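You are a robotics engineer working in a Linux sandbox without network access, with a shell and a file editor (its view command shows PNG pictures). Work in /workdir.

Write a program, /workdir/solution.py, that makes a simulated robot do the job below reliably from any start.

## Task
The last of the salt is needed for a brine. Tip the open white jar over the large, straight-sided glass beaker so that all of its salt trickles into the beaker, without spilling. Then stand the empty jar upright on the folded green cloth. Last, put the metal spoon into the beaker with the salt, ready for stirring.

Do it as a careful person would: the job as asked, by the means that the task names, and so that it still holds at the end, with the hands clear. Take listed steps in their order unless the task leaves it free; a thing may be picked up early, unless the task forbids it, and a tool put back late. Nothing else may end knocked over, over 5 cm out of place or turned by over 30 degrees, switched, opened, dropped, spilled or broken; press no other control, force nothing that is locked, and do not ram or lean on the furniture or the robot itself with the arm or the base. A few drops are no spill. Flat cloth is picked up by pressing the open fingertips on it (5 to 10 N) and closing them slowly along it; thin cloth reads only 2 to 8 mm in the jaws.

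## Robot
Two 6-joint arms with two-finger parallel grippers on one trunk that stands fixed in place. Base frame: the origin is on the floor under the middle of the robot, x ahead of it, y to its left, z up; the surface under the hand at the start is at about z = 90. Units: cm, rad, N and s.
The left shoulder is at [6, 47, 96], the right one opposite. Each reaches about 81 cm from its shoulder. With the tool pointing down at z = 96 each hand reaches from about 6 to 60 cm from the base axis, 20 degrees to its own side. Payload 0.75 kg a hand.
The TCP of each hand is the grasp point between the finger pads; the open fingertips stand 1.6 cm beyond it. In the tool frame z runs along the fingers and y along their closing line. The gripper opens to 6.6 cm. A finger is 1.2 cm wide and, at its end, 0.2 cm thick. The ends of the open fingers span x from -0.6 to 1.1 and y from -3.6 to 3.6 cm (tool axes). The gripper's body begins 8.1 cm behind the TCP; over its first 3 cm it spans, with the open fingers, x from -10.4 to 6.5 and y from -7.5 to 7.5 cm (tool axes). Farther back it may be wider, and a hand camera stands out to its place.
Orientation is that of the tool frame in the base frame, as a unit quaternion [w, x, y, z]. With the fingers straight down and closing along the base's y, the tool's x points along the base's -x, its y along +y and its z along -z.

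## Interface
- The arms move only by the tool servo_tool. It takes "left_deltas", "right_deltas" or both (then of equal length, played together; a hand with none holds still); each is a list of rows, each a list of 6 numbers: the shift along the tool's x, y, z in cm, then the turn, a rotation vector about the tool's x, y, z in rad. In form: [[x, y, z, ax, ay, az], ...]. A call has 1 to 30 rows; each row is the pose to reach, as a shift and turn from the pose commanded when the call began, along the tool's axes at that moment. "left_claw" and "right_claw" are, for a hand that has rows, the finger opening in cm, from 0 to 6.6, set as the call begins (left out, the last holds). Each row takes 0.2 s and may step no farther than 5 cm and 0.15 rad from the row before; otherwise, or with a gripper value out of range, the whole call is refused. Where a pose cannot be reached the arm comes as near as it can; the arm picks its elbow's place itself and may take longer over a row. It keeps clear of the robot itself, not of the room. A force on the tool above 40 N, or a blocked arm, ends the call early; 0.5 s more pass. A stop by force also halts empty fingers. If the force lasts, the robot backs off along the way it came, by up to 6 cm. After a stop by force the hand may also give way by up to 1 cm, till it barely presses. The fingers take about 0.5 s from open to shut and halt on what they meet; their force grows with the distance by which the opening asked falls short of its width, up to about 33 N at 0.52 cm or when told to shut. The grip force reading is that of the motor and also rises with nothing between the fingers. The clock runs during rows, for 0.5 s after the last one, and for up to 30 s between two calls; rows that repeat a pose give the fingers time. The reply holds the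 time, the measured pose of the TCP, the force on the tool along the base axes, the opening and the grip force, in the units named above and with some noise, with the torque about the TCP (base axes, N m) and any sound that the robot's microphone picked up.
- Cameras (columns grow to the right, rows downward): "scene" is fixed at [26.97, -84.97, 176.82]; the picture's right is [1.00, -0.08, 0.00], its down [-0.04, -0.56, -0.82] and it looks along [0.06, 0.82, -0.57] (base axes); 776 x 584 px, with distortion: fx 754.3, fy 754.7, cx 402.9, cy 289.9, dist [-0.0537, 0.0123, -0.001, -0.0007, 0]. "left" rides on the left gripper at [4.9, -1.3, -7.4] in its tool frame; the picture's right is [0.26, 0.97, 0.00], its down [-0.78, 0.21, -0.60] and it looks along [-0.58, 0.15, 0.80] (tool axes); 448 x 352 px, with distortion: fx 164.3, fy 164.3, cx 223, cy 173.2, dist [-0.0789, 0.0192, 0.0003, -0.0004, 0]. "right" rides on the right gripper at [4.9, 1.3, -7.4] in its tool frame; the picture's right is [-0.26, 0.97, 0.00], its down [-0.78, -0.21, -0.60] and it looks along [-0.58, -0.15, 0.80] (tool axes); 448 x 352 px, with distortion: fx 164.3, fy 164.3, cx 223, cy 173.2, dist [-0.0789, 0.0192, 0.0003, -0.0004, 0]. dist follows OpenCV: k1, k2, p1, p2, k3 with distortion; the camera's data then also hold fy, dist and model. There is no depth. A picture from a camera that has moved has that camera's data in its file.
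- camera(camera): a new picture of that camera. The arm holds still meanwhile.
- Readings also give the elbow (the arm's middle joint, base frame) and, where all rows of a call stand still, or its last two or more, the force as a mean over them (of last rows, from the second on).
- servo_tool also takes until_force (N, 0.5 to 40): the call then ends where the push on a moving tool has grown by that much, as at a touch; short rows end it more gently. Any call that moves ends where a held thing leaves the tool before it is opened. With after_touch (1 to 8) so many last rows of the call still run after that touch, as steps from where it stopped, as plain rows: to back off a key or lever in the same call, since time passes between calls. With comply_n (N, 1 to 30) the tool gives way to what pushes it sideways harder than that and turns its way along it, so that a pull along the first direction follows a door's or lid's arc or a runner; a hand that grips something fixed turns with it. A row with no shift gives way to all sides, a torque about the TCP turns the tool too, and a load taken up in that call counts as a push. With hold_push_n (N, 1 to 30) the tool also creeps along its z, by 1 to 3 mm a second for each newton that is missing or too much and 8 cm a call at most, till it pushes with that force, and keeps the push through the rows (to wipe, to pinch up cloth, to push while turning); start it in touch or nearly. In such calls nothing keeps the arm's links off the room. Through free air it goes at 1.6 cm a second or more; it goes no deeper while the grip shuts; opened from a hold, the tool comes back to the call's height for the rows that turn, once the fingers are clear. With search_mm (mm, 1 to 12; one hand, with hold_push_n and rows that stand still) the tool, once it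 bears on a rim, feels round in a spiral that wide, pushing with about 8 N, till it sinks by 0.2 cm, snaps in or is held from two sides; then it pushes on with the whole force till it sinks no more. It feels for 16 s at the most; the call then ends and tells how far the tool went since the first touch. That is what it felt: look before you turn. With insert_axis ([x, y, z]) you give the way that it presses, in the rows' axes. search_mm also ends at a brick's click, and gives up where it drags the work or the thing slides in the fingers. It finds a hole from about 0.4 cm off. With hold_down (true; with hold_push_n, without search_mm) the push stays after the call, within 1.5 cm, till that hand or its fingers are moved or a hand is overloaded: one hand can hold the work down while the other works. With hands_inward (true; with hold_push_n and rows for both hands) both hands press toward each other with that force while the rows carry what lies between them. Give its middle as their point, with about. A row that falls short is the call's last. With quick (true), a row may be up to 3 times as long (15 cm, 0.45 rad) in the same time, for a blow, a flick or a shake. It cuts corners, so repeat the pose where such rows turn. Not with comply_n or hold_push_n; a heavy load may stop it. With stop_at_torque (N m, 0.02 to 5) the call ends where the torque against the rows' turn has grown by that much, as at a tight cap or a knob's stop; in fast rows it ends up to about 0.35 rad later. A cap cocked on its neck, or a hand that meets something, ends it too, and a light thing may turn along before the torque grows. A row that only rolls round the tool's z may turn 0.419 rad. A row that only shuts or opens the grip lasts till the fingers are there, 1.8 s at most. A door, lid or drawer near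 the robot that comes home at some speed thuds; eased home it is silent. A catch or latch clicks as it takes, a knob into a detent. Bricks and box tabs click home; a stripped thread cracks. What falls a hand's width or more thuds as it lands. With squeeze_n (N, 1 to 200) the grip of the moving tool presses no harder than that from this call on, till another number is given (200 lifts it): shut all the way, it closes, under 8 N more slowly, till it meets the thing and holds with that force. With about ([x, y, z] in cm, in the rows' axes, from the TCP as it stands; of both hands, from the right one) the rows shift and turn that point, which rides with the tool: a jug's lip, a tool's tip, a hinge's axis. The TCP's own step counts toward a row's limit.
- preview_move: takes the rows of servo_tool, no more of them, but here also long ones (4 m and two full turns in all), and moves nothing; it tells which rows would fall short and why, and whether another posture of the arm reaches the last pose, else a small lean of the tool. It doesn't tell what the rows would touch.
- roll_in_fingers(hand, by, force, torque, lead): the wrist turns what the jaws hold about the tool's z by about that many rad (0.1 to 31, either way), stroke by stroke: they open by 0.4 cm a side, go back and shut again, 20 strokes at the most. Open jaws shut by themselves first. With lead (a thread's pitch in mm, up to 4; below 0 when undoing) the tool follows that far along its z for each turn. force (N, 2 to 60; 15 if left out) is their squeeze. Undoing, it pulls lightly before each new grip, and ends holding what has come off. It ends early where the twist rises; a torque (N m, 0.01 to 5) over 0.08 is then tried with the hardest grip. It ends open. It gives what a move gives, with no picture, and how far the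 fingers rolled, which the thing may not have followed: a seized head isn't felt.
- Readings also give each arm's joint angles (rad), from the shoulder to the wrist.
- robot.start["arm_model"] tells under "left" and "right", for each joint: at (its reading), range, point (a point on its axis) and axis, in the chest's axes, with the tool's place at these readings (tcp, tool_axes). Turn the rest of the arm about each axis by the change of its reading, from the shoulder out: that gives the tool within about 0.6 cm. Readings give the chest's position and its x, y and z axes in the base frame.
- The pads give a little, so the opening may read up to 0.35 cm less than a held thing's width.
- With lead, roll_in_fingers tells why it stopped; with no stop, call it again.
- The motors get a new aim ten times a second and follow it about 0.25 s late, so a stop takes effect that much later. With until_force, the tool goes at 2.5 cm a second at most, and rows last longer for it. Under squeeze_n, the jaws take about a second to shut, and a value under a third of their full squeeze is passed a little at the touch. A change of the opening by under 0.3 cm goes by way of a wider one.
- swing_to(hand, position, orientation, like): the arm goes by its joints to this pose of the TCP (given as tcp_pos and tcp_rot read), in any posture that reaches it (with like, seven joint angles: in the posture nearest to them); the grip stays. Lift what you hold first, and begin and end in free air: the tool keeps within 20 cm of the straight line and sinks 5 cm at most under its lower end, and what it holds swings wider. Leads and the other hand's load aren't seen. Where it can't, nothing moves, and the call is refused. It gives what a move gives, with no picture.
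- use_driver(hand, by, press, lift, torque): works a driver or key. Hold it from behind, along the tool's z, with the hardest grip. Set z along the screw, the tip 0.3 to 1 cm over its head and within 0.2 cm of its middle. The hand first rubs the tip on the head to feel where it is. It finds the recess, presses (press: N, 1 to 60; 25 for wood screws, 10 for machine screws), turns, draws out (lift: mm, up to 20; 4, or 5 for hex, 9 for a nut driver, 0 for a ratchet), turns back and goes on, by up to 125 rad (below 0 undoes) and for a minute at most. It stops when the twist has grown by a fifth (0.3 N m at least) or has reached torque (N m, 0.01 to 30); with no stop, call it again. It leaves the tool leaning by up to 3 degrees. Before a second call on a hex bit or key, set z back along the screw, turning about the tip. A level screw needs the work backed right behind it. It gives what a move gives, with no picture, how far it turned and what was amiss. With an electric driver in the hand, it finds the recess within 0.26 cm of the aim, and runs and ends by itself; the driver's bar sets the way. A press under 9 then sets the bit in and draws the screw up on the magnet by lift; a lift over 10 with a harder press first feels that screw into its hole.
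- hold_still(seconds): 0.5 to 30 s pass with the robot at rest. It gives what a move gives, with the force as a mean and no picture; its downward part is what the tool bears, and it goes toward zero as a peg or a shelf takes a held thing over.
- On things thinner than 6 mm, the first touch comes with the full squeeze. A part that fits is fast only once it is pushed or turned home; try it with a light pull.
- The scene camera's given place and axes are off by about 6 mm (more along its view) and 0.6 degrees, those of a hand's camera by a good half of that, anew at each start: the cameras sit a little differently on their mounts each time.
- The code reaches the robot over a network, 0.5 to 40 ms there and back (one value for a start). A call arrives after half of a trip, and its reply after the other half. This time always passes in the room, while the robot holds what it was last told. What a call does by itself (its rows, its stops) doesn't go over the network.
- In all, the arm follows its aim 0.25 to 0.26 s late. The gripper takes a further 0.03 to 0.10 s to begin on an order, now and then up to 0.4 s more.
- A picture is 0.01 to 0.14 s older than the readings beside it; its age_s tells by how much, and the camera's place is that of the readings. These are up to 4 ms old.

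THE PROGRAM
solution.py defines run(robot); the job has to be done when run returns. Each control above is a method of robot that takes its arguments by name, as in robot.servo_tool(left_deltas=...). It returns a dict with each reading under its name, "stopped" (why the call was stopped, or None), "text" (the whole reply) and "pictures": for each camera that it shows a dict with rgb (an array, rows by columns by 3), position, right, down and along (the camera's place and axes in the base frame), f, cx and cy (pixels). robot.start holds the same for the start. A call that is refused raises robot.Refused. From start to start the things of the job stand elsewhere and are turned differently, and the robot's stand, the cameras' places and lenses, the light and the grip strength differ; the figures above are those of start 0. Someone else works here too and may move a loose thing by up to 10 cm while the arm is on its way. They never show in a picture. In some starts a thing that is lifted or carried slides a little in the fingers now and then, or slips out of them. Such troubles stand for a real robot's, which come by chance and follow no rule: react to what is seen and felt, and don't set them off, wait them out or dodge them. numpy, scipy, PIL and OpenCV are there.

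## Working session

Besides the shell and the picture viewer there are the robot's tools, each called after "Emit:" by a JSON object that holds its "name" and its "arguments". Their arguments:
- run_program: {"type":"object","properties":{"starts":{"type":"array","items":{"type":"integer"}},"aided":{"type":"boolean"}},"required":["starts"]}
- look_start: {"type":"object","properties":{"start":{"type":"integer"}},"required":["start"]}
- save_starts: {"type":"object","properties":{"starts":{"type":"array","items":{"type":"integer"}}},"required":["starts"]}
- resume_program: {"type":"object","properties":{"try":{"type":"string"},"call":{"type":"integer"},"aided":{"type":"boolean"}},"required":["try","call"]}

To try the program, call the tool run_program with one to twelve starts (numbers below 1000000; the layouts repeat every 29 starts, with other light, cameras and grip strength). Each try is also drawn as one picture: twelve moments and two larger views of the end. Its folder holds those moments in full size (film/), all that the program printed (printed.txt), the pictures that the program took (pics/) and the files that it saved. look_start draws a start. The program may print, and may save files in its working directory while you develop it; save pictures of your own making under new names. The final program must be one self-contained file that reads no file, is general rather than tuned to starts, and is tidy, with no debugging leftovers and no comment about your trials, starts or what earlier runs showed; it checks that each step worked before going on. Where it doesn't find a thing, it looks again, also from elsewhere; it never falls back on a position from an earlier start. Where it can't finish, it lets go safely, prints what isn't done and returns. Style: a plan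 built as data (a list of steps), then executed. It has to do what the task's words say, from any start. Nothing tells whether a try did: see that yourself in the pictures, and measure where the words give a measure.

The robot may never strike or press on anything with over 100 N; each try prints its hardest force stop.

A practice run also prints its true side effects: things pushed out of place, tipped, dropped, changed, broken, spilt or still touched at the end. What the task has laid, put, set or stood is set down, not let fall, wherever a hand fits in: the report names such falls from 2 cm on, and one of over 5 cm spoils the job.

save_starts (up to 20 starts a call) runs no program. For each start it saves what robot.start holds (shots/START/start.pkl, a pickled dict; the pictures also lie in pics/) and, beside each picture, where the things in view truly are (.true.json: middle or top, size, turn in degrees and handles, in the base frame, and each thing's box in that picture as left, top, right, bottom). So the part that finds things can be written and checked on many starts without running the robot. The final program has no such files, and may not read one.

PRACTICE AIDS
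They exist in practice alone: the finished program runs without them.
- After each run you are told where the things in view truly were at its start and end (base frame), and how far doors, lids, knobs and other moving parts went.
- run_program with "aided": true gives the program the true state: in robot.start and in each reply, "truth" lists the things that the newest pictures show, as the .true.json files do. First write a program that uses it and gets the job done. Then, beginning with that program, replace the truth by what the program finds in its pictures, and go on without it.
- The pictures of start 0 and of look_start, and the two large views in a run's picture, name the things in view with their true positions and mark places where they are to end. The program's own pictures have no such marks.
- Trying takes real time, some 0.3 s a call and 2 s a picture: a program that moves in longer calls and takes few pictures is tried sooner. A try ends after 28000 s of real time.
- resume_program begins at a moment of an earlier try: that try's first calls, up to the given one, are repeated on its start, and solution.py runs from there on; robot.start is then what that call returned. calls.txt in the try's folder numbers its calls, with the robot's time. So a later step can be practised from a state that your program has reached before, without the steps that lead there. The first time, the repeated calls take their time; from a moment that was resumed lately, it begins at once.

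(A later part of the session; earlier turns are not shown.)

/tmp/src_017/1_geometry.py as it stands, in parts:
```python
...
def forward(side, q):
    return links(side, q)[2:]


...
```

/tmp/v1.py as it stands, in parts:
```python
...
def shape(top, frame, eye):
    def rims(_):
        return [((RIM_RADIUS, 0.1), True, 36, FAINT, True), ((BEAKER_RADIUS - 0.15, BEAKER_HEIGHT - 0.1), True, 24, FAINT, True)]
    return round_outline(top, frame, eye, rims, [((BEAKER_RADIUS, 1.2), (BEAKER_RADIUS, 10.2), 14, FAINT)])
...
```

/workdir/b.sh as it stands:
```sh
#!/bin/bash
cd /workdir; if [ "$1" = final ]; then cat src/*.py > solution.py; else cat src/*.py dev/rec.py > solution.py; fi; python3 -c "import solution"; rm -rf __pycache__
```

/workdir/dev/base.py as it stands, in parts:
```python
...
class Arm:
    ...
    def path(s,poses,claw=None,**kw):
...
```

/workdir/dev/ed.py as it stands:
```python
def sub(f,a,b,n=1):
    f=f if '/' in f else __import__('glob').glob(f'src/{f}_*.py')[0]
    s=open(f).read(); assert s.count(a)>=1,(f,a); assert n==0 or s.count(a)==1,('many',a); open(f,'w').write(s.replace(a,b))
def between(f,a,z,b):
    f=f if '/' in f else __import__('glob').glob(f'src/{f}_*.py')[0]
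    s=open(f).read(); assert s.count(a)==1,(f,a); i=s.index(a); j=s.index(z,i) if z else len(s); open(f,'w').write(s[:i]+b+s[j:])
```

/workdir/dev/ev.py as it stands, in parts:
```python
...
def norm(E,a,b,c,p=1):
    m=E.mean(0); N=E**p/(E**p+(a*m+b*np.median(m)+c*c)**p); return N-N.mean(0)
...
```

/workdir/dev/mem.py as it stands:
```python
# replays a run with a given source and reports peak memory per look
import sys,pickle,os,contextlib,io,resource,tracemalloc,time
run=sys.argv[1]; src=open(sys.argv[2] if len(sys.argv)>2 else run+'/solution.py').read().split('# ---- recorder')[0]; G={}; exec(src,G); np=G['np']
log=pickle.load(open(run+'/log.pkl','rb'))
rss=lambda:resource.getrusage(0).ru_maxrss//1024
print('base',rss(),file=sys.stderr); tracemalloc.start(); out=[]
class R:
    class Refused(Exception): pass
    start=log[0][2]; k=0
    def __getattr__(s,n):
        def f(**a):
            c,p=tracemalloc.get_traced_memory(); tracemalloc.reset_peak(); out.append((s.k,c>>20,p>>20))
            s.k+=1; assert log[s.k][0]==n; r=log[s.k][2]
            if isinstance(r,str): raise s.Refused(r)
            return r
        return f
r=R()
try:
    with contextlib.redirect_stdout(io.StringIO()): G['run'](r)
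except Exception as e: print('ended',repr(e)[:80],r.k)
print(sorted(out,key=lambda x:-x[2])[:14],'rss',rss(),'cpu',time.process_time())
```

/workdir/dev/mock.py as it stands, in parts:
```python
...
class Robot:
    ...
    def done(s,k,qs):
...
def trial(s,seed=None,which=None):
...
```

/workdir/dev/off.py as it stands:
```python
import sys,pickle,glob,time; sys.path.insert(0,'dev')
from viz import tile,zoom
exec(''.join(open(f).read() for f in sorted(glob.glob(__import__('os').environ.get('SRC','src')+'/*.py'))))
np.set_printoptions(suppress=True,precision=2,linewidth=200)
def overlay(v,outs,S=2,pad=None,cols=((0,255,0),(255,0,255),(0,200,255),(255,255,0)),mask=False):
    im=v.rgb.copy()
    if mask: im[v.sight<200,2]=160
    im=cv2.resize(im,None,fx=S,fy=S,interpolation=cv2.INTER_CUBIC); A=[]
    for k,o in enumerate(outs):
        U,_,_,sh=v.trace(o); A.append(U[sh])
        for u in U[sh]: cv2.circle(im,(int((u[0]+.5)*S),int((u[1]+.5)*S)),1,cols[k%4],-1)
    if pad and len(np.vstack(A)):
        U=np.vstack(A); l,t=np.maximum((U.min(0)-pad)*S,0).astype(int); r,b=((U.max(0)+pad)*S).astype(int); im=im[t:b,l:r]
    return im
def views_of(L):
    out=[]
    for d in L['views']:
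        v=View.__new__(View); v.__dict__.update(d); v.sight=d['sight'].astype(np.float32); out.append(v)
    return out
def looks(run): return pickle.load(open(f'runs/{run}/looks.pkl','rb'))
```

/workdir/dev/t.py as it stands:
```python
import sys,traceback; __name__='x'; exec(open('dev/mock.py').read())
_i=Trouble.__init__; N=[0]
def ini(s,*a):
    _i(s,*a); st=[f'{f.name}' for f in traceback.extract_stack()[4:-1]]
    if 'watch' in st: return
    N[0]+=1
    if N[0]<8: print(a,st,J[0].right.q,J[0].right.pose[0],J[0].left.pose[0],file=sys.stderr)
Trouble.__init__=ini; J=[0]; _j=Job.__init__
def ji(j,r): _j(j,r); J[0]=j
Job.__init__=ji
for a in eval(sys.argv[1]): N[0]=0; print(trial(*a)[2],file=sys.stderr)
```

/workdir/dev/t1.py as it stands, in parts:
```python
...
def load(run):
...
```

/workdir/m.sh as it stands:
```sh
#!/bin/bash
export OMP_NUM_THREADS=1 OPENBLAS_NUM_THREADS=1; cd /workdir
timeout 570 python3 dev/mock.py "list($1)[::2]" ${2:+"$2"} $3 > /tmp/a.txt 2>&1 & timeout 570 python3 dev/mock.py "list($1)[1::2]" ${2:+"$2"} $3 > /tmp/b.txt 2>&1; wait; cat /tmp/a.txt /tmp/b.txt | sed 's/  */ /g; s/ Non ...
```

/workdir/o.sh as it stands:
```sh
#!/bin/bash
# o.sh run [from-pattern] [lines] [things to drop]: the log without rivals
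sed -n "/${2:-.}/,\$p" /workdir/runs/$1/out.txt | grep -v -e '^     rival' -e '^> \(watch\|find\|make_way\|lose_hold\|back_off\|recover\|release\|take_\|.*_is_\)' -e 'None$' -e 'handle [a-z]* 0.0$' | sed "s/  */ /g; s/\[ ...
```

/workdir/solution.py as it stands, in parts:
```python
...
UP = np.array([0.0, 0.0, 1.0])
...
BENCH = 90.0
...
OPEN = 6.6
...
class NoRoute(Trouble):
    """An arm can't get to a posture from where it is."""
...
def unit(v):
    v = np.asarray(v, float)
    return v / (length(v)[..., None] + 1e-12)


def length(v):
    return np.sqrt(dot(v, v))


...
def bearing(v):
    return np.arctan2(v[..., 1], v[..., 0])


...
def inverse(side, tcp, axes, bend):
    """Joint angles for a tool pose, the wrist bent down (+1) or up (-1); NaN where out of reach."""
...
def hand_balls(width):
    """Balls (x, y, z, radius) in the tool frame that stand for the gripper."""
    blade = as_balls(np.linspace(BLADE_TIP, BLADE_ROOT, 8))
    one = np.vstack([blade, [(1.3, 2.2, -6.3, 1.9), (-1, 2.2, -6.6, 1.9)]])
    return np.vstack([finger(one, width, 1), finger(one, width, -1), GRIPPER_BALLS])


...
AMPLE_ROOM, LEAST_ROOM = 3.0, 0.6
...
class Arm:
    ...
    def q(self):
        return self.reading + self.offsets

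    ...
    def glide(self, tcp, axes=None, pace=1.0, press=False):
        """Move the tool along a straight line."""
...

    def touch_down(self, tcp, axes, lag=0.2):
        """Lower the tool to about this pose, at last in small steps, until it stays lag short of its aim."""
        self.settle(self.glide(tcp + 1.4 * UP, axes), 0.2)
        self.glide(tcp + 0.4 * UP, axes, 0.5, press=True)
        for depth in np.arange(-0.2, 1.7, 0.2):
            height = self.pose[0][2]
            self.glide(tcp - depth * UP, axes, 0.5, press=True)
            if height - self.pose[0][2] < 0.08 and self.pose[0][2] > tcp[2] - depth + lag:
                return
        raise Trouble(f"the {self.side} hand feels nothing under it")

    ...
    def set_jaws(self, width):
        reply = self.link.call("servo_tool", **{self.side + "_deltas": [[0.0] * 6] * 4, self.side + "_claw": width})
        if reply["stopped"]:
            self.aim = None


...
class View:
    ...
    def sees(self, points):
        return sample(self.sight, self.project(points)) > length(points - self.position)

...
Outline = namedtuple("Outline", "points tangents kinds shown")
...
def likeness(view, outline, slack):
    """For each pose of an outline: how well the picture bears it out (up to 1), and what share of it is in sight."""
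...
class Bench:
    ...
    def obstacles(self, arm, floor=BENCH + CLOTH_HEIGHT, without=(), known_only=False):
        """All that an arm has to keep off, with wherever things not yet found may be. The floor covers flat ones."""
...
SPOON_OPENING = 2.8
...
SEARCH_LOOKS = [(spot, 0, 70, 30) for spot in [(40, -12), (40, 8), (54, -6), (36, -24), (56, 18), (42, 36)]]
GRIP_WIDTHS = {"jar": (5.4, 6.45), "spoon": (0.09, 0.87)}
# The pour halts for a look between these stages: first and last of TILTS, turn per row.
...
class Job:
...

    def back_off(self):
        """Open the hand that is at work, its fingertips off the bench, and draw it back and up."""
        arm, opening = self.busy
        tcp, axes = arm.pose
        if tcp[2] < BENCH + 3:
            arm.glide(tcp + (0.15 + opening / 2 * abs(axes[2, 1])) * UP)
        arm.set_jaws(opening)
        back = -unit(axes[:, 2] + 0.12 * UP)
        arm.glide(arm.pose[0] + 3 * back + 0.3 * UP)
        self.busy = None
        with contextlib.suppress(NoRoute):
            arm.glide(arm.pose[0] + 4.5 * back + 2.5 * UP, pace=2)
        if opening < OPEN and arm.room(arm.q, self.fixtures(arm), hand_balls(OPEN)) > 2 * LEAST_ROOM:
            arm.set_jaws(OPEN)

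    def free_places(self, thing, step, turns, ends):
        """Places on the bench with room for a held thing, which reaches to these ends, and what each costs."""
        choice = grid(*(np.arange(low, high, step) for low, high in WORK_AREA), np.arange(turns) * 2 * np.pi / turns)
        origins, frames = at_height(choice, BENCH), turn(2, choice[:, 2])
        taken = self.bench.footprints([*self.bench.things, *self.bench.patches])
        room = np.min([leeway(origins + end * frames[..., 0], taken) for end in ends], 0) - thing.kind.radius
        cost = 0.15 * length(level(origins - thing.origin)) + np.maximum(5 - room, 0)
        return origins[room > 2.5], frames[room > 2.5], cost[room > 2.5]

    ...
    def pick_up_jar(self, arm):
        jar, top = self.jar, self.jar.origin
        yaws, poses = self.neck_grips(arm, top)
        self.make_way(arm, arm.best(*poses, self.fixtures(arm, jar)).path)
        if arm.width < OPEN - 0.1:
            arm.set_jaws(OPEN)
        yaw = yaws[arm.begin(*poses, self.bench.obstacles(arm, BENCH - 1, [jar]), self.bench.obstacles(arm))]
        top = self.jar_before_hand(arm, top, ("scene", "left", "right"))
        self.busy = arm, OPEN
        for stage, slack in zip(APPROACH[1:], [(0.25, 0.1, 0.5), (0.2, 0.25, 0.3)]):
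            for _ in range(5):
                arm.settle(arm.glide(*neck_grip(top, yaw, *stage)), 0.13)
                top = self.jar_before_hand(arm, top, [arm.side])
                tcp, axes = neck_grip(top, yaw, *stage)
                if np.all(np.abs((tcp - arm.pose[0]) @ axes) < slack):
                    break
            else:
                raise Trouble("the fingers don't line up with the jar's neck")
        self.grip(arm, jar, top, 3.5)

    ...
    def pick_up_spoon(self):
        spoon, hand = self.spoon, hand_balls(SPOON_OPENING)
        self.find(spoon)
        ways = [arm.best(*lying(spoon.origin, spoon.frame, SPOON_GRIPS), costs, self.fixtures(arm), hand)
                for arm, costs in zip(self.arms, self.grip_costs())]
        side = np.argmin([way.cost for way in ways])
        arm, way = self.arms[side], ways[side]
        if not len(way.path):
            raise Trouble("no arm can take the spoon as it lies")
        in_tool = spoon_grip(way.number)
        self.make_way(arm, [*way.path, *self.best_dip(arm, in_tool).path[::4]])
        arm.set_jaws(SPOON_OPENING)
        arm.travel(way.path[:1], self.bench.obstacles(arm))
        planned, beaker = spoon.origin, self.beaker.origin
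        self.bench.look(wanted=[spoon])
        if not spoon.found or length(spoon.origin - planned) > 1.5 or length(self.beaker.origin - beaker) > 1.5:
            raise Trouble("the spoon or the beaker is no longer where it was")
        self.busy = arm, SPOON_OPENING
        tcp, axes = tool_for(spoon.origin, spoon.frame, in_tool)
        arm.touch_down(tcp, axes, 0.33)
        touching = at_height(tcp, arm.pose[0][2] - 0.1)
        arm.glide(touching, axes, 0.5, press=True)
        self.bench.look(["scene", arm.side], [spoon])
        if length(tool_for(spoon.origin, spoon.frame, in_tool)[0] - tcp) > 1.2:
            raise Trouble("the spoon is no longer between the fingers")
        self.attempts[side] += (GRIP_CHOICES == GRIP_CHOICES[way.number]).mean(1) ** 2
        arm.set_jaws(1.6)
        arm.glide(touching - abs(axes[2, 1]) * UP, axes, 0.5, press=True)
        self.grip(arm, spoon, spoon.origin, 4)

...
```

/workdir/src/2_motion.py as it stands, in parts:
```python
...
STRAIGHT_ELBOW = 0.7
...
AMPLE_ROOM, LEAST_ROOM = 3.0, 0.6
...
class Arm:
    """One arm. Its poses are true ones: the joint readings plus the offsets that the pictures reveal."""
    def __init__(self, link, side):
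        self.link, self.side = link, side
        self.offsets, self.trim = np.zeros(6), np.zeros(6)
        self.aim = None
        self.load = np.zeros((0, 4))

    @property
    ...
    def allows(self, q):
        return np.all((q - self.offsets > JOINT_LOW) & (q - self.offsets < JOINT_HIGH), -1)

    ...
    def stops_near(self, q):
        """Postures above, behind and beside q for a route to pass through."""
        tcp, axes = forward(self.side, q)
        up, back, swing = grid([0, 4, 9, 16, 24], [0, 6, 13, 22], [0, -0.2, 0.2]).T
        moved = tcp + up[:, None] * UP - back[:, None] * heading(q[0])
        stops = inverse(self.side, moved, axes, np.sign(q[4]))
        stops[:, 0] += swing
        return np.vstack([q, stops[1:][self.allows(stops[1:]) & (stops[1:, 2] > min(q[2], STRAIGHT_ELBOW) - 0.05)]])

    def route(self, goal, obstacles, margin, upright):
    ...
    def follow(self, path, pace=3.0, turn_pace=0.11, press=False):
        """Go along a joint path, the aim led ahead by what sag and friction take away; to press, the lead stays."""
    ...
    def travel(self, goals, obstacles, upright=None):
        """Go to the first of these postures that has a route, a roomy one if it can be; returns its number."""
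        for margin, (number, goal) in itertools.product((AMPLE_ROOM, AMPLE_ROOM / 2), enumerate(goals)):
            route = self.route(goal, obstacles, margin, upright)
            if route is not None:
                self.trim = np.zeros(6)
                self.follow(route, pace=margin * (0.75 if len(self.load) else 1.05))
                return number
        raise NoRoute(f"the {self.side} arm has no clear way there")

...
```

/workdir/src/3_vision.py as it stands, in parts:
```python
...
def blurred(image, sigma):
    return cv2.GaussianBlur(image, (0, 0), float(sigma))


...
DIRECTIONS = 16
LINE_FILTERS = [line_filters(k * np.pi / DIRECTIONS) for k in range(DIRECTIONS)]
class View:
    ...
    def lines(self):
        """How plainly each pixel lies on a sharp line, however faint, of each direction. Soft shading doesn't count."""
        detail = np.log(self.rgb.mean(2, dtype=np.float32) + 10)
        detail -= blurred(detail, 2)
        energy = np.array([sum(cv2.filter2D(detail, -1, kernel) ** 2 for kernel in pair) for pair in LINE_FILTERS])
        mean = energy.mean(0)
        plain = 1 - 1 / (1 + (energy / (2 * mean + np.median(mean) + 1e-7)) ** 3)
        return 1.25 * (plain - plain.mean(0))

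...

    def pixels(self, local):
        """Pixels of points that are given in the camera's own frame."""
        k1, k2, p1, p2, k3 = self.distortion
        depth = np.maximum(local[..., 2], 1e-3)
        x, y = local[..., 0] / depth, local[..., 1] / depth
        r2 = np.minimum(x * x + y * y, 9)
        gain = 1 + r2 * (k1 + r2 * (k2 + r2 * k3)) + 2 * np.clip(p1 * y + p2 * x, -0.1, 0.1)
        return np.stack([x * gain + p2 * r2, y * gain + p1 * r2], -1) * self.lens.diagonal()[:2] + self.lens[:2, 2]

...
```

```bash
cd /workdir && cat dev/ed.py && python3 - <<'E'
import sys; sys.path.insert(0,'dev'); from ed import *
between('3','''        """How plainly each pixel lies on a sharp line''','''    def pixels(self, local)''','''        """How plainly (in percent) each pixel lies on a sharp line, however faint, of each direction."""
        detail = np.log(self.rgb.mean(2, dtype=np.float32) + 10)
        detail -= blurred(detail, 2)
        layers = np.empty((DIRECTIONS, *detail.shape), np.float32)
        for layer, pair in zip(layers, LINE_FILTERS):
            layer[:] = sum(cv2.filter2D(detail, -1, kernel) ** 2 for kernel in pair)
        mean = layers.mean(0)
        usual = 2 * mean + np.median(mean) + 1e-7
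        for layer in layers:
            layer[:] = 125 - 125 / (1 + (layer / usual) ** 3)
        layers -= layers.mean(0)
        return np.rint(layers, out=layers).astype(np.int8)

    def on_lines(self, pixels, normals, sigma):
        """How plainly these pixels lie within about sigma of lines with these normals (up to 1)."""
        sigma = 0.4 * 1.5 ** max(round(np.log(sigma / 0.4) / np.log(1.5)), 0)
        step = max(int(sigma), 1)
        if sigma not in self.softened:
            self.softened[sigma] = np.array([np.rint(blurred(np.float32(layer), sigma)[::step, ::step]).astype(np.int8)
                                             for layer in self.lines])
        layers = self.softened[sigma]
        direction = np.rint(bearing(normals) * DIRECTIONS / np.pi).astype(int) % DIRECTIONS
        at = np.clip(np.rint(pixels / step), 0, np.subtract(layers.shape[:0:-1], 1)).astype(int)
        return layers[direction, at[..., 1], at[..., 0]] / 100

''')
sub('2','''    def touch_down(self''','''    def withdraw(self, far, rise, obstacles):
        """Draw the hand back along its fingers and up; the less room there is behind it, the more upward."""
        tcp, axes = self.pose
        back = np.linspace(far, 0, 5)[:, None]
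        ends = tcp - back * unit(axes[:, 2] + 0.12 * UP) + (rise + far - back) * UP
        room = np.nan_to_num(self.room(inverse(self.side, ends, axes, np.sign(self.q[4])), obstacles), nan=-99)
        if room.max() < min(LEAST_ROOM, self.room(self.q, obstacles) - 0.2):
            raise NoRoute(f"the {self.side} hand has no room to draw back")
        self.glide(ends[np.minimum(room, 2 * LEAST_ROOM).argmax()], pace=far / 2.5)

    def touch_down(self''')
between('7','''    def back_off(self):''','''    def free_places(''','''    def back_off(self):
        """Open the hand that is at work, its fingertips off the bench, and draw it away."""
        arm, thing = self.busy
        (tcp, axes), obstacles = arm.pose, self.bench.obstacles(arm, BENCH - 4, [thing])
        if tcp[2] < BENCH + 3:
            arm.glide(tcp + (0.15 + OPENINGS[thing.name] / 2 * abs(axes[2, 1])) * UP)
        arm.set_jaws(OPENINGS[thing.name])
        self.busy = None
        with contextlib.suppress(NoRoute):
            arm.withdraw(3, 0.3, obstacles)
            arm.withdraw(4.5, 2.5, obstacles)
        if thing is self.spoon and arm.room(arm.q, obstacles, hand_balls(OPEN)) > 2 * LEAST_ROOM:
            arm.set_jaws(OPEN)

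''')
sub('7','self.busy = arm, OPEN','self.busy = arm, jar')
sub('7','self.busy = arm, SPOON_OPENING','self.busy = arm, spoon')
sub('7','GRIP_WIDTHS = {','OPENINGS = {"jar": OPEN, "spoon": SPOON_OPENING}\nGRIP_WIDTHS = {')
E
./b.sh; grep -n "def on_lines" -B18 -A14 src/3_vision.py | head -5; cat /tmp/q.py; sed -i 's/s.k+=1; assert log\[s.k\]\[0\]==n; r=log\[s.k\]\[2\]/s.k+=1; assert log[s.k][0]==n; r=log[s.k][2]/' dev/mem.py; export OMP_NUM_THREADS=1; python3 dev/mem.py runs/019_start56 solution.py
```

```text
def sub(f,a,b,n=1):
    f=f if '/' in f else __import__('glob').glob(f'src/{f}_*.py')[0]
    s=open(f).read(); assert s.count(a)>=1,(f,a); assert n==0 or s.count(a)==1,('many',a); open(f,'w').write(s.replace(a,b))
def between(f,a,z,b):
    f=f if '/' in f else __import__('glob').glob(f'src/{f}_*.py')[0]
    s=open(f).read(); assert s.count(a)==1,(f,a); i=s.index(a); j=s.index(z,i) if z else len(s); open(f,'w').write(s[:i]+b+s[j:])
55-    def red(self):
56-        return self.tint(0)
57-
58-    @cached_property
59-    def lines(self):
import sys; __name__='x'; exec(open('dev/mock.py').read())
_t=Arm.travel; done=[]
def travel(s,goals,obs,up=None):
    try: return _t(s,goals,obs,up)
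    except NoRoute:
        if len(s.load) and not done:
            done.append(1); P=lambda *a:print(*a,file=sys.stderr)
            P('from',s.q,s.room(s.q,obs),len(goals),[ (forward(s.side,g)[0].round(),g) for g in goals[:3]],s.link.robot.W)
            for st in s.stops_near(s.q): P(forward(s.side,st)[0].round(),st[2].round(2),s.room(np.linspace(s.q,st,12),obs).min().round(1),s.room(st,obs).round(1))
        raise
Arm.travel=travel
trial(13,1)
ended AssertionError() 111
[(7, 98, 213), (82, 63, 133), (12, 25, 128), (88, 67, 124), (72, 74, 119), (78, 69, 115), (43, 64, 113), (98, 57, 112), (51, 66, 111), (54, 66, 111), (59, 61, 111), (11, 98, 105), (35, 54, 102), (39, 55, 102)] rss 364 cpu 31.292687495base 126
```

```bash
cd /workdir && python3 - <<'E'
import sys; sys.path.insert(0,'dev'); from ed import *
between('5','''            wanted = maximum_filter(view.sees(origins)''','''            wide = 1 + 2''','''            in_sight = maximum_filter(view.sees(origins).reshape(len(xs), -1), int(8 / step)).ravel()
            tried = np.flatnonzero(in_sight & free & (length(origins - view.position) < view.focal / self.kind.detail))
            parts = (len(tried) + 1999) // 2000
            for k, some in itertools.product(range(len(frames)), (tried[part::parts] for part in range(parts))):
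                points, tangents, kinds, shown = self.kind.shape(origins[some], frames[k], view.position)
                sparse = Outline(points[..., ::2, :], tangents[..., ::2, :], kinds[::2], shown[..., ::2])
                support, share = likeness(view, sparse, step / 3)
                score[k, some] = support - 0.15 * share
''')
E
./b.sh; export OMP_NUM_THREADS=1; python3 dev/mem.py runs/019_start56 solution.py & python3 /tmp/q.py 2>&1 | cut -c1-400 | head -40; wait
```

```text
ended AssertionError() 111
[(82, 63, 133), (12, 25, 128), (88, 67, 124), (72, 74, 119), (7, 98, 114), (43, 64, 113), (98, 57, 112), (51, 66, 111), (54, 66, 111), (59, 61, 111), (11, 98, 105), (35, 54, 102), (39, 55, 102), (8, 98, 101)] rss 297 cpu 30.248915157
from [0.64 0.63 0.99 0.   1.53 1.77] 2.0173206883488772 5 [(array([ 35., -20.,  97.]), array([ 0.74,  0.17,  1.66, -0.  ,  1.3 , -2.4 ])), (array([ 40., -20.,  97.]), array([ 0.67,  0.3 ,  1.49, -0.  ,  1.36, -2.48])), (array([ 36., -19.,  97.]), array([ 0.75,  0.19,  1.63, -0.  ,  1.31, -1.87]))] {'jar': array([ 42.5,  29.9, 100.3]), 'beaker': array([ 38.57,  -4.94, 101.1 ]), 'cloth': array([42.5
[ 48. -16.  96.] 0.99 2.0 2.0
[ 53. -25.  96.] 0.99 -6.0 -6.0
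[41. -8. 96.] 0.99 -1.0 -1.0
[ 43. -19.  96.] 1.38 -0.1 -0.1
[ 48. -27.  96.] 1.38 -8.6 -8.6
[ 37. -13.  96.] 1.38 -0.9 -0.9
[ 38. -24.  96.] 1.71 -4.3 -4.3
[ 42. -30.  96.] 1.71 -10.1 -9.0
[ 32. -18.  96.] 1.71 -0.3 2.0
[ 30. -29.  96.] 2.06 -4.8 -1.9
[ 34. -34.  96.] 2.06 -8.4 -4.1
[ 26. -24.  96.] 2.06 -0.7 1.0
[ 48. -16. 100.] 0.84 2.0 2.0
[ 53. -25. 100.] 0.84 -6.0 -6.0
[ 41.  -8. 100.] 0.84 -0.3 -0.3
[ 43. -19. 100.] 1.27 -0.1 -0.1
[ 48. -27. 100.] 1.27 -8.6 -8.6
[ 37. -13. 100.] 1.27 -0.3 -0.1
[ 38. -24. 100.] 1.62 -4.3 -4.3
[ 42. -30. 100.] 1.62 -10.0 -9.0
[ 32. -18. 100.] 1.62 -0.3 2.4
[ 30. -29. 100.] 1.96 -4.7 0.1
[ 34. -34. 100.] 1.96 -8.2 -4.1
[ 26. -24. 100.] 1.96 -0.8 1.4
[ 43. -19. 105.] 1.1 -0.1 -0.1
[ 48. -27. 105.] 1.1 -8.6 -8.6
[ 37. -13. 105.] 1.1 -0.3 2.4
[ 38. -24. 105.] 1.47 -4.3 -4.3
[ 42. -30. 105.] 1.47 -10.0 -9.0
[ 32. -18. 105.] 1.47 -0.3 2.4
[ 30. -29. 105.] 1.82 -4.6 0.1
[ 34. -34. 105.] 1.82 -8.1 -4.1
[ 26. -24. 105.] 1.82 -0.8 3.4
[ 43. -19. 112.] 0.73 -0.1 -0.1
[ 48. -27. 112.] 0.73 -7.6 -7.6
[ 37. -13. 112.] 0.73 -0.2 7.6
[ 38. -24. 112.] 1.2 -4.3 -4.3
[ 42. -30. 112.] 1.2 -8.9 -7.6
[ 32. -18. 112.] 1.2 -0.3 2.4base 126
```

```bash
cd /workdir && ./o.sh 019_start17 pick_up_spoon 200 JB | grep -v '^ [lr] [0-9]' | cut -c1-130; ./o.sh 019_start12 pick_up_spoon 200 JB | grep -v '^ [lr] [0-9]' | cut -c1-130
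```

```text
> pick_up_spoon
 look #81 slr 4.8s 
 look #85 slr 5.0s | S26 [-0.9 -0.5 0.] s0.53 r0.67 
 jaws 2.8 2.83 0.0
 look #91 slr 2.6s | S26 [-0.9 -0.4 0.] l0.46 r0.57 
 look #97 sr 0.6s | S26 [-1. -0.4 0.] r0.63 
 jaws 1.6 1.61 0.1
> grip right spoon 
 jaws 0 0.5 26.9
!! the spoon has slipped out of the fingers
 jaws 2.8 2.8 0.0
 jaws 6.6 6.58 0.1
> pick_up_spoon
 look #108 slr 1.8s | S28 [-0.8 -0.4 0.] s0.81 r0.65 
 jaws 2.8 2.84 0.1
 look #115 slr 1.8s | S28 [-0.8 -0.1 0.] r0.53 
 look #121 sr 1.5s | S28 [-0.8 -0.1 0.] r0.47 
 jaws 1.6 1.65 0.3
> grip right spoon 
 jaws 0 0.57 27.0
 look #128 slr 0.8s | S [-0.9 -1.7 -0.2] held [0.22 -0.04 0.86] [-0.96 -0.03 0.29] w0.57 
> lay_spoon_down
 look #133 slr 0.8s | S [-2.2 0.6 -0.] held [0.57 -0.04 0.92] [-0.89 -0.03 0.45] w0.57 
 jaws 2.8 2.86 0.0
 jaws 6.6 6.62 0.0
> pick_up_spoon
 look #146 slr 5.4s | S [-2.2 0.9 0.] 
 look #150 slr 1.8s | S30 [-1.7 -0.4 0.] r0.59 
 look #154 slr 1.8s | S30 [-1.1 -0.3 0.] s0.64 r0.57 
 jaws 2.8 2.82 0.1
 look #160 slr 1.5s | S30 [-1. -0.3 0.] r0.54 
 look #167 sr 0.5s | S30 [-0.9 -0.3 0.] r0.62 
 jaws 1.6 1.59 0.0
> grip right spoon 
 jaws 0 0.68 27.2
 look #174 slr 0.7s | S [-0.7 -0.6 0.3] held [-3.48 0.09 0.91] [0.9 -0.03 0.44] w0.68 
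> dip_spoon
!! the right arm did not get there: stopped in row 11 (right hand): the held thing left the tool; the commanded pose is now the me
 jaws 2.8 2.81 0.1
 jaws 6.6 6.61 0.1
> pick_up_spoon
 look #183 slr 1.5s | S32 [-0.9 -0.8 0.] s0.63 l0.42 r0.56 
 jaws 2.8 2.79 0.1
 look #190 slr 1.7s | S32 [-1.2 -0.5 0.] l0.59 r0.58 
 look #200 sl 1.2s | S32 [-1.2 -0.4 0.] s0.83 l0.58 
 jaws 1.6 1.59 0.1
> grip left spoon 
 jaws 0 0.63 26.5
 look #207 slr 0.7s | S [-1.1 -0.6 0.1] held [-2.96 0.1 0.22] [0.87 -0.04 0.49] w0.63 
> dip_spoon
> check_over_beaker spoon 
 look #213 slr 0.8s | S [-1.2 -0.2 0.2] held [-2.6 -0.21 0.4] [0.83 -0.2 0.53] w0.14 
!! the left arm can't follow that path
 look #216 slr 0.8s | S [-1.2 -0.3 -0.5] held [-3.2 -0.21 0.4] [0.82 -0.2 0.54] w0.14 
> dip_spoon
> check_over_beaker spoon 
 look #220 slr 0.9s | S [-1.2 -0.3 0.3] held [-2.45 -0.21 0.4] [0.84 -0.2 0.51] w0.14 
 look #225 slr 1.0s | S [-1.2 -0.3 -0.3] held [-3. -0.29 0.4] [0.82 -0.2 0.54] w0.14 
 jaws 2.8 2.84 0.0
 jaws 6.6 6.63 0.1
 look #233 slr 0.8s | S [-2.7 -1.9 -6.1] 
 leaning_handle h 0.72
> hands_are_clear
> clear_hands
> hands_are_clear
cpu 105.552003642
> pick_up_spoon
 look #135 slr 1.8s | S24 [0. 0.4 0.] s0.50 r0.49 
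 jaws 2.8 2.81 0.1
 look #144 slr 2.3s | S30 [-0.2 0.4 0.] r0.64 
!! the spoon or the beaker is no longer where it was
> pick_up_spoon
 look #147 slr 0.8s | S30 [-0.1 0.5 0.] r0.67 
 look #151 slr 1.7s | S30 [0.1 0.4 0.] l0.50 r0.54 
 jaws 2.8 2.81 0.0
 look #157 slr 0.8s | S30 [0. 0.4 0.] l0.50 r0.63 
 look #166 sr 0.6s | S30 [0.1 0.3 0.] r0.62 
 jaws 1.6 1.62 0.0
> grip right spoon 
 jaws 0 0.19 22.5
 look #173 slr 0.7s | S [0.3 -0.5 -0.3] held [-0.26 -0.76 0.87] [0.97 -0.18 -0.19] w0.19 
> lay_spoon_down
!! the spoon has slipped out of the fingers
 jaws 2.8 2.78 0.0
!! the right arm can't follow that path
 jaws 6.6 6.59 0.1
> pick_up_spoon
 look #182 slr 1.7s | S32 [0.8 -0.2 0.] l0.42 r0.55 
 jaws 2.8 2.79 0.1
 look #188 slr 1.9s | S32 [0.6 -0.3 0.] l0.56 
 look #195 sl 1.8s | S32 [0.4 -0.3 0.] l0.52 
 jaws 1.6 1.58 0.1
> grip left spoon 
 jaws 0 0.57 21.5
 look #202 slr 1.1s | S [0.3 -0.1 -0.2] held [-1. -0. 0.67] [0.65 -0. 0.76] w0.57 
> lay_spoon_down
 look #209 slr 0.8s | S [0.5 0.3 -0.2] held [-1. -0. 0.67] [0.64 -0. 0.77] w0.57 
 jaws 2.8 2.76 0.0
 jaws 6.6 6.55 0.0
> pick_up_spoon
 look #223 slr 6.1s | S [0.6 0.6 0.] 
 look #227 slr 2.2s | S34 [0.1 0. 0.] l0.51 r0.52 
 jaws 2.8 2.81 0.0
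 look #235 slr 2.2s | S34 [0.1 0.1 0.] s0.48 l0.49 r0.57 
 look #244 sr 1.7s | S34 [0.1 0. 0.] s0.50 r0.62 
 jaws 1.6 1.65 0.1
> grip right spoon 
 jaws 0 0.68 22.1
 look #251 slr 0.8s | S [0.1 0.1 -0.] held [-3.07 0.01 0.15] [0.97 -0. 0.25] w0.67 
> dip_spoon
> check_over_beaker spoon 
 look #256 slr 1.0s | S [0.2 0.3 0.2] held [-3.07 0.01 0.15] [0.96 -0. 0.3] w0.66 
 look #261 slr 1.1s | S [0.1 0.3 -0.2] held [-3.27 0.01 0.16] [0.97 -0. 0.26] w0.66 
 jaws 2.8 2.75 0.1
 jaws 6.6 6.54 0.0
 look #269 slr 1.0s | S [-1. 0.7 -6.2] 
 leaning_handle h 0.75
> hands_are_clear
cpu 124.9856876
```

```bash
cd /workdir && cat > /tmp/dr.py <<'E'
import pickle,sys,glob,numpy as np
np.set_printoptions(suppress=True,precision=2,linewidth=200)
for d in sorted(glob.glob('runs/01[5-9]*')):
    try: L=pickle.load(open(d+'/log.pkl','rb'))
    except Exception: continue
    for i,(n,k,r) in enumerate(L):
        if isinstance(r,dict) and 'left the tool' in str(r.get('stopped')):
            s='left' if 'left_deltas' in k else 'right'; rows=np.array(k[s+'_deltas']); j=int(r['stopped'].split()[3])
            prev=[x[2] for x in L[:i] if isinstance(x[2],dict) and s+'_width' in x[2]][-1]
            st=np.diff(np.vstack([0*rows[0],rows]),axis=0)
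            sp=[t['centre'] for t in r.get('truth',[]) if 'spoon' in t['name']]
            print(d[5:],i,s,'row',j,'/',len(rows),'w',prev[s+'_width'],'F',prev[s+'_finger_force'],'from',prev[s+'_tcp_pos'],'to',r[s+'_tcp_pos'],'step',np.linalg.norm(st[j-1,:3]).round(1),np.linalg.norm(st[j-1,3:]).round(2),'turned',rows[j-1,3:],sp)
E
python3 /tmp/dr.py; cat dev/stress.py
```

```text
016_start31 40 right row 9 / 9 w 0.67 F 20.6 from [38.61, -13.77, 92.08] to [38.54, -13.86, 96.09] step 1.1 0.02 turned [ 0.02 -0.   -0.01] [[36.9, -12.6, 90.7]]
016_start31 345 right row 9 / 9 w 0.59 F 20.8 from [45.25, -12.62, 91.41] to [45.35, -12.55, 95.49] step 1.3 0.02 turned [ 0.02  0.01 -0.  ] [[47.4, -14.2, 90.7]]
016_start38 41 left row 14 / 16 w 0.68 F 33.3 from [30.05, 11.18, 96.5] to [37.56, 11.63, 104.94] step 1.2 0.11 turned [-0.49  0.03  1.34] [[37.3, 16.1, 90.8]]
016_start43 160 right row 9 / 29 w 0.63 F 29.0 from [34.1, -1.57, 95.31] to [33.42, 1.34, 101.7] step 0.9 0.11 turned [0.22 0.02 0.65] [[32.8, -1.2, 90.7]]
016_start43 228 right row 9 / 16 w 0.67 F 29.1 from [33.63, -1.31, 95.47] to [33.25, -0.03, 105.21] step 0.8 0.11 turned [0.17 0.01 0.4 ] [[33.3, -0.2, 90.7]]
016_start43 251 right row 9 / 9 w 0.65 F 29.2 from [30.75, -1.82, 91.41] to [30.77, -1.82, 95.37] step 1.3 0.02 turned [0.02 0.03 0.01] [[32.8, 0.0, 90.7]]
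017_start31 40 left row 7 / 7 w 6.09 F 20.5 from [42.34, 17.56, 102.09] to [46.73, 6.86, 106.45] step 2.1 0.06 turned [ 0.23  0.22 -0.13] [[36.8, -11.9, 90.7]]
017_start41 126 right row 9 / 9 w 0.62 F 26.8 from [51.22, -9.06, 91.8] to [51.12, -9.1, 95.69] step 1.5 0.02 turned [-0.02  0.04 -0.02] [[51.4, -5.9, 90.7]]
018_start31 37 right row 9 / 9 w 0.64 F 21.1 from [37.38, -12.46, 92.04] to [37.39, -12.61, 95.95] step 1.1 0.02 turned [ 0.03 -0.   -0.01] [[37.4, -12.5, 90.7]]
018_start38 44 left row 8 / 8 w 0.66 F 17.3 from [30.1, 11.24, 96.52] to [30.0, 11.16, 99.51] step 1.0 0.02 turned [0. 0. 0.] [[29.6, 12.9, 90.7]]
018_start38 115 left row 9 / 9 w 0.7 F 11.5 from [33.21, 13.44, 92.58] to [33.04, 13.4, 96.44] step 1.0 0.02 turned [ 0.01 -0.04  0.01] [[34.2, 10.5, 90.7]]
018_start41 157 right row 13 / 17 w 0.66 F 14.7 from [49.14, -8.9, 107.54] to [40.43, -6.47, 99.58] step 1.0 0.11 turned [-0.47 -0.15 -1.3 ] [[43.1, -5.6, 90.7]]
019_start17 175 right row 11 / 30 w 0.68 F 27.2 from [43.53, -12.34, 95.7] to [45.29, -6.08, 103.77] step 1.6 0.11 turned [ 0.39 -0.53  0.87] [[45.8, -9.4, 90.7]]
019_start43 151 right row 12 / 17 w 0.7 F 29.1 from [33.07, -8.22, 95.3] to [41.15, -6.15, 102.98] step 1.4 0.11 turned [ 0.43 -0.11  1.14] [[39.3, -5.7, 90.7]]

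def _run(robot):
    job=Job(robot); job.carry_out(PLAN[0]); sp=job.spoon; F=open('stress.txt','w'); SQ=[200]
    call=job.link.call
    def call2(c,**a):
        if any(k.endswith('_claw') for k in a): a['squeeze_n']=SQ[0] if 0 in (a.get('left_claw'),a.get('right_claw')) else 200
        return call(c,**a)
    job.link.call=call2
    for n,sq in enumerate(([10,200]*4)[int(robot.start['left_tcp_pos'][0]*100)%2:][:6]):
        SQ[0]=sq; o=f'{sq}: '; job.attempts[:]=0
        try:
            if sp.holder: job.lay_spoon_down()
            job.pick_up_spoon()
            it=sp.as_taken; arm=sp.holder
            o+=f'{arm.side[0]} {((FINGERTIP-it[0])@it[1])[0]:.1f}/{np.arcsin(it[1][2,0])/DEG:.0f}/{np.arcsin(it[1][2,1])/DEG:.0f}/{np.sign(it[1][0,0]):.0f} F{job.link.reply[arm.side+"_finger_force"]} w{arm.width}'
            tcp,axes,cost=job.dips(sp.in_tool); home=arm.glide(arm.pose[0]+3*UP)
            shift=level(arm.pose[0]-job.beaker.origin)*.6
            for k in range(3):
                arm.begin(tcp[:,:1]+shift,axes[:,:1],cost,job.bench.obstacles(arm),job.bench.obstacles(arm)); o+=f' {arm.width}'
                arm.travel([home],job.bench.obstacles(arm)); o+=f' {arm.width}'
            job.lay_spoon_down()
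        except Trouble as t:
            o+=f' !{str(t)[:100].split("there: ")[-1]}'; job.recover()
        print(o,file=F,flush=True)
```

```bash
cd /workdir && python3 - <<'E'
import sys; sys.path.insert(0,'dev'); from ed import *
sub('2','''        self.aim = None
        self.load = np.zeros((0, 4))
''','''        self.aim, self.trail = None, np.zeros((0, 6))
        self.load = np.zeros((0, 4))
''')
sub('2','''"""Postures above, behind and beside q for a route to pass through."""''','''"""Postures for a route to pass through: above, behind and beside q, and on the way that the arm came."""''')
sub('2','''        return np.vstack([q, stops[1:][self.allows(stops[1:]) & (stops[1:, 2] > min(q[2], STRAIGHT_ELBOW) - 0.05)]])
''','''        stops = np.vstack([stops[1:], self.trail])
        return np.vstack([q, stops[self.allows(stops) & (stops[:, 2] > min(q[2], STRAIGHT_ELBOW) - 0.05)]])
''')
sub('2','''                self.trim = np.zeros(6)
                self.follow(route''','''                self.trim, self.trail = np.zeros(6), np.vstack([self.q, route])
                self.follow(route''')
E
./b.sh; python3 dev/t.py '[(13,1)]'; time ./m.sh 'range(29)' '[2,3]'
```

```text
('the right arm has no clear way there',) ['take_spoon', 'lay_spoon_down', 'begin', 'travel'] [0.64 0.63 0.99 0.   1.53 1.77] [ 48.08 -15.79  95.66] [ 31.8   17.07 112.69]
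('the right arm has no clear way there',) ['take_spoon', 'lay_spoon_down', 'begin', 'travel'] [0.64 0.63 0.99 0.   1.53 1.77] [ 48.08 -15.79  95.66] [ 31.8   17.07 112.69]
('the right arm has no clear way there',) ['take_spoon', 'lay_spoon_down', 'begin', 'travel'] [0.64 0.63 0.99 0.   1.53 1.77] [ 48.08 -15.79  95.66] [ 31.8   17.07 112.69]
('the right arm has no clear way there',) ['let_go', 'lay_spoon_down', 'begin', 'travel'] [0.64 0.63 0.99 0.   1.53 1.77] [ 48.08 -15.79  95.66] [ 31.8   17.07 112.69]
('the right arm has no clear way there',) ['let_go', 'lay_spoon_down', 'begin', 'travel'] [0.64 0.63 0.99 0.   1.53 1.77] [ 48.08 -15.79  95.66] [ 31.8   17.07 112.69]
('the right arm has no clear way there',) ['let_go', 'lay_spoon_down', 'begin', 'travel'] [0.64 0.63 0.99 0.   1.53 1.77] [ 48.08 -15.79  95.66] [ 31.8   17.07 112.69]
13 1 beaker->[39. -5.] t147 cpu38 lJ P1:30/0.0 rS -1.2/0/-0 dipinf ['the right arm has no clear way there.'] Not done

real	3m10.283s
user	6m4.789s
sys	0m2.714s
```

```bash
cd /workdir && cat > /tmp/q.py <<'E'
import sys; __name__='x'; exec(open('dev/mock.py').read())
_t=Arm.travel; done=[]
def travel(s,goals,obs,up=None):
    try: return _t(s,goals,obs,up)
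    except NoRoute:
        if len(s.load) and not done:
            done.append(1); P=lambda *a:print(*a,file=sys.stderr)
            for st in s.trail: P(forward(s.side,st)[0].round(),st,s.room(np.linspace(s.q,st,12),obs).round(1),s.room(np.linspace(goals[0],st,12),obs).round(1))
            sys.exit()
        raise
Arm.travel=travel
trial(13,1)
E
python3 /tmp/q.py
```

```text
[ 23. -25. 108.] [ 0.91 -0.87  2.47  0.    0.53 -0.  ] [ 2.   0.1 -0.2  2.3  3.1  2.6  3.3  3.5  5.2  7.9  8.   6.8] [1.8 2.5 3.8 3.5 2.9 3.2 3.6 4.5 4.8 5.3 5.7 6.8]
[ 22. -19. 113.] [ 0.87 -0.34  1.74  0.3   1.42 -0.76] [ 2.  -0.2  0.1  2.4  3.6  4.4  4.5  4.6  5.1  5.9  7.2  8.8] [1.8 2.4 3.6 5.1 5.1 5.5 6.2 6.9 7.9 8.3 8.3 8.8]
[ 48. -16.  97.] [0.64 0.62 0.96 0.   1.56 1.77] [2. 2. 2. 2. 2. 2. 2. 2. 2. 2. 2. 2.] [1.8 2.5 3.4 3.3 3.1 3.2 3.3 3.  2.9 3.  1.1 2. ]
[ 48. -16.  97.] [0.64 0.62 0.96 0.   1.56 1.77] [2. 2. 2. 2. 2. 2. 2. 2. 2. 2. 2. 2.] [1.8 2.5 3.4 3.3 3.1 3.2 3.3 3.  2.9 3.  1.1 2. ]
```

```bash
cd /workdir && python3 - <<'E'
import sys; sys.path.insert(0,'dev'); from ed import *
sub('2','''        for margin, (number, goal) in itertools.product((AMPLE_ROOM, AMPLE_ROOM / 2), enumerate(goals)):
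''','''        margins = [AMPLE_ROOM, AMPLE_ROOM / 2] + [AMPLE_ROOM / 3] * bool(len(self.load))
        for margin, (number, goal) in itertools.product(margins, enumerate(goals)):
''')
E
./b.sh; python3 dev/t.py '[(13,1)]' | tail -1; export OMP_NUM_THREADS=1; (python3 dev/ev3.py beaker 3 2>&1 | tail -8) & (python3 dev/ev3.py spoon 4 2>&1 | tail -8); wait
```

```text
[(('known', 'none'), 11), (('known', 'ok'), 301), (('new', 'none'), 46), (('new', 'ok'), 266), (('stale', 'WRONG'), 1), (('stale', 'none'), 42), (('stale', 'ok'), 269)] first look Counter({'ok': 34})
stale 014_34#86 e1.7 l0.50/1.0
Still running in the background as job /tmp/bash_jobs.1000/45cb03b78948 (pid 11727).13 1 beaker->[39. -5.] t212 cpu15 lJ P1:30/0.0 rS -1.2/0/-0 dipinf rS -3.0/30/-0 dip9 [] Done: th
```

```bash
tail -n 8 /tmp/bash_jobs.1000/45cb03b78948/stdout | cut -c1-300; cd /workdir; ./b.sh
```

```text
[(('known', 'none'), 11), (('known', 'ok'), 301), (('new', 'none'), 46), (('new', 'ok'), 266), (('stale', 'WRONG'), 1), (('stale', 'none'), 42), (('stale', 'ok'), 269)] first look Counter({'ok': 34})
stale 014_34#86 e1.7 l0.50/1.0
[(('known', 'WRONG'), 1), (('known', 'none'), 45), (('known', 'ok'), 127), (('new', 'WRONG'), 2), (('new', 'none'), 108), (('new', 'ok'), 63), (('stale', 'WRONG'), 1), (('stale', 'none'), 112), (('stale', 'ok'), 60)] first look Counter({'none': 8, 'ok': 1})
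new 014_40#209 e5.5 l0.54/0.6 r0.60/0.5 | known 014_40#209 e5.3 l0.59/0.6 r0.62/0.5 | new 017_54#19 e8.4 l0.53/1.0 r0.57/0.5 | stale 017_54#19 e7.9 l0.64/1.0
```

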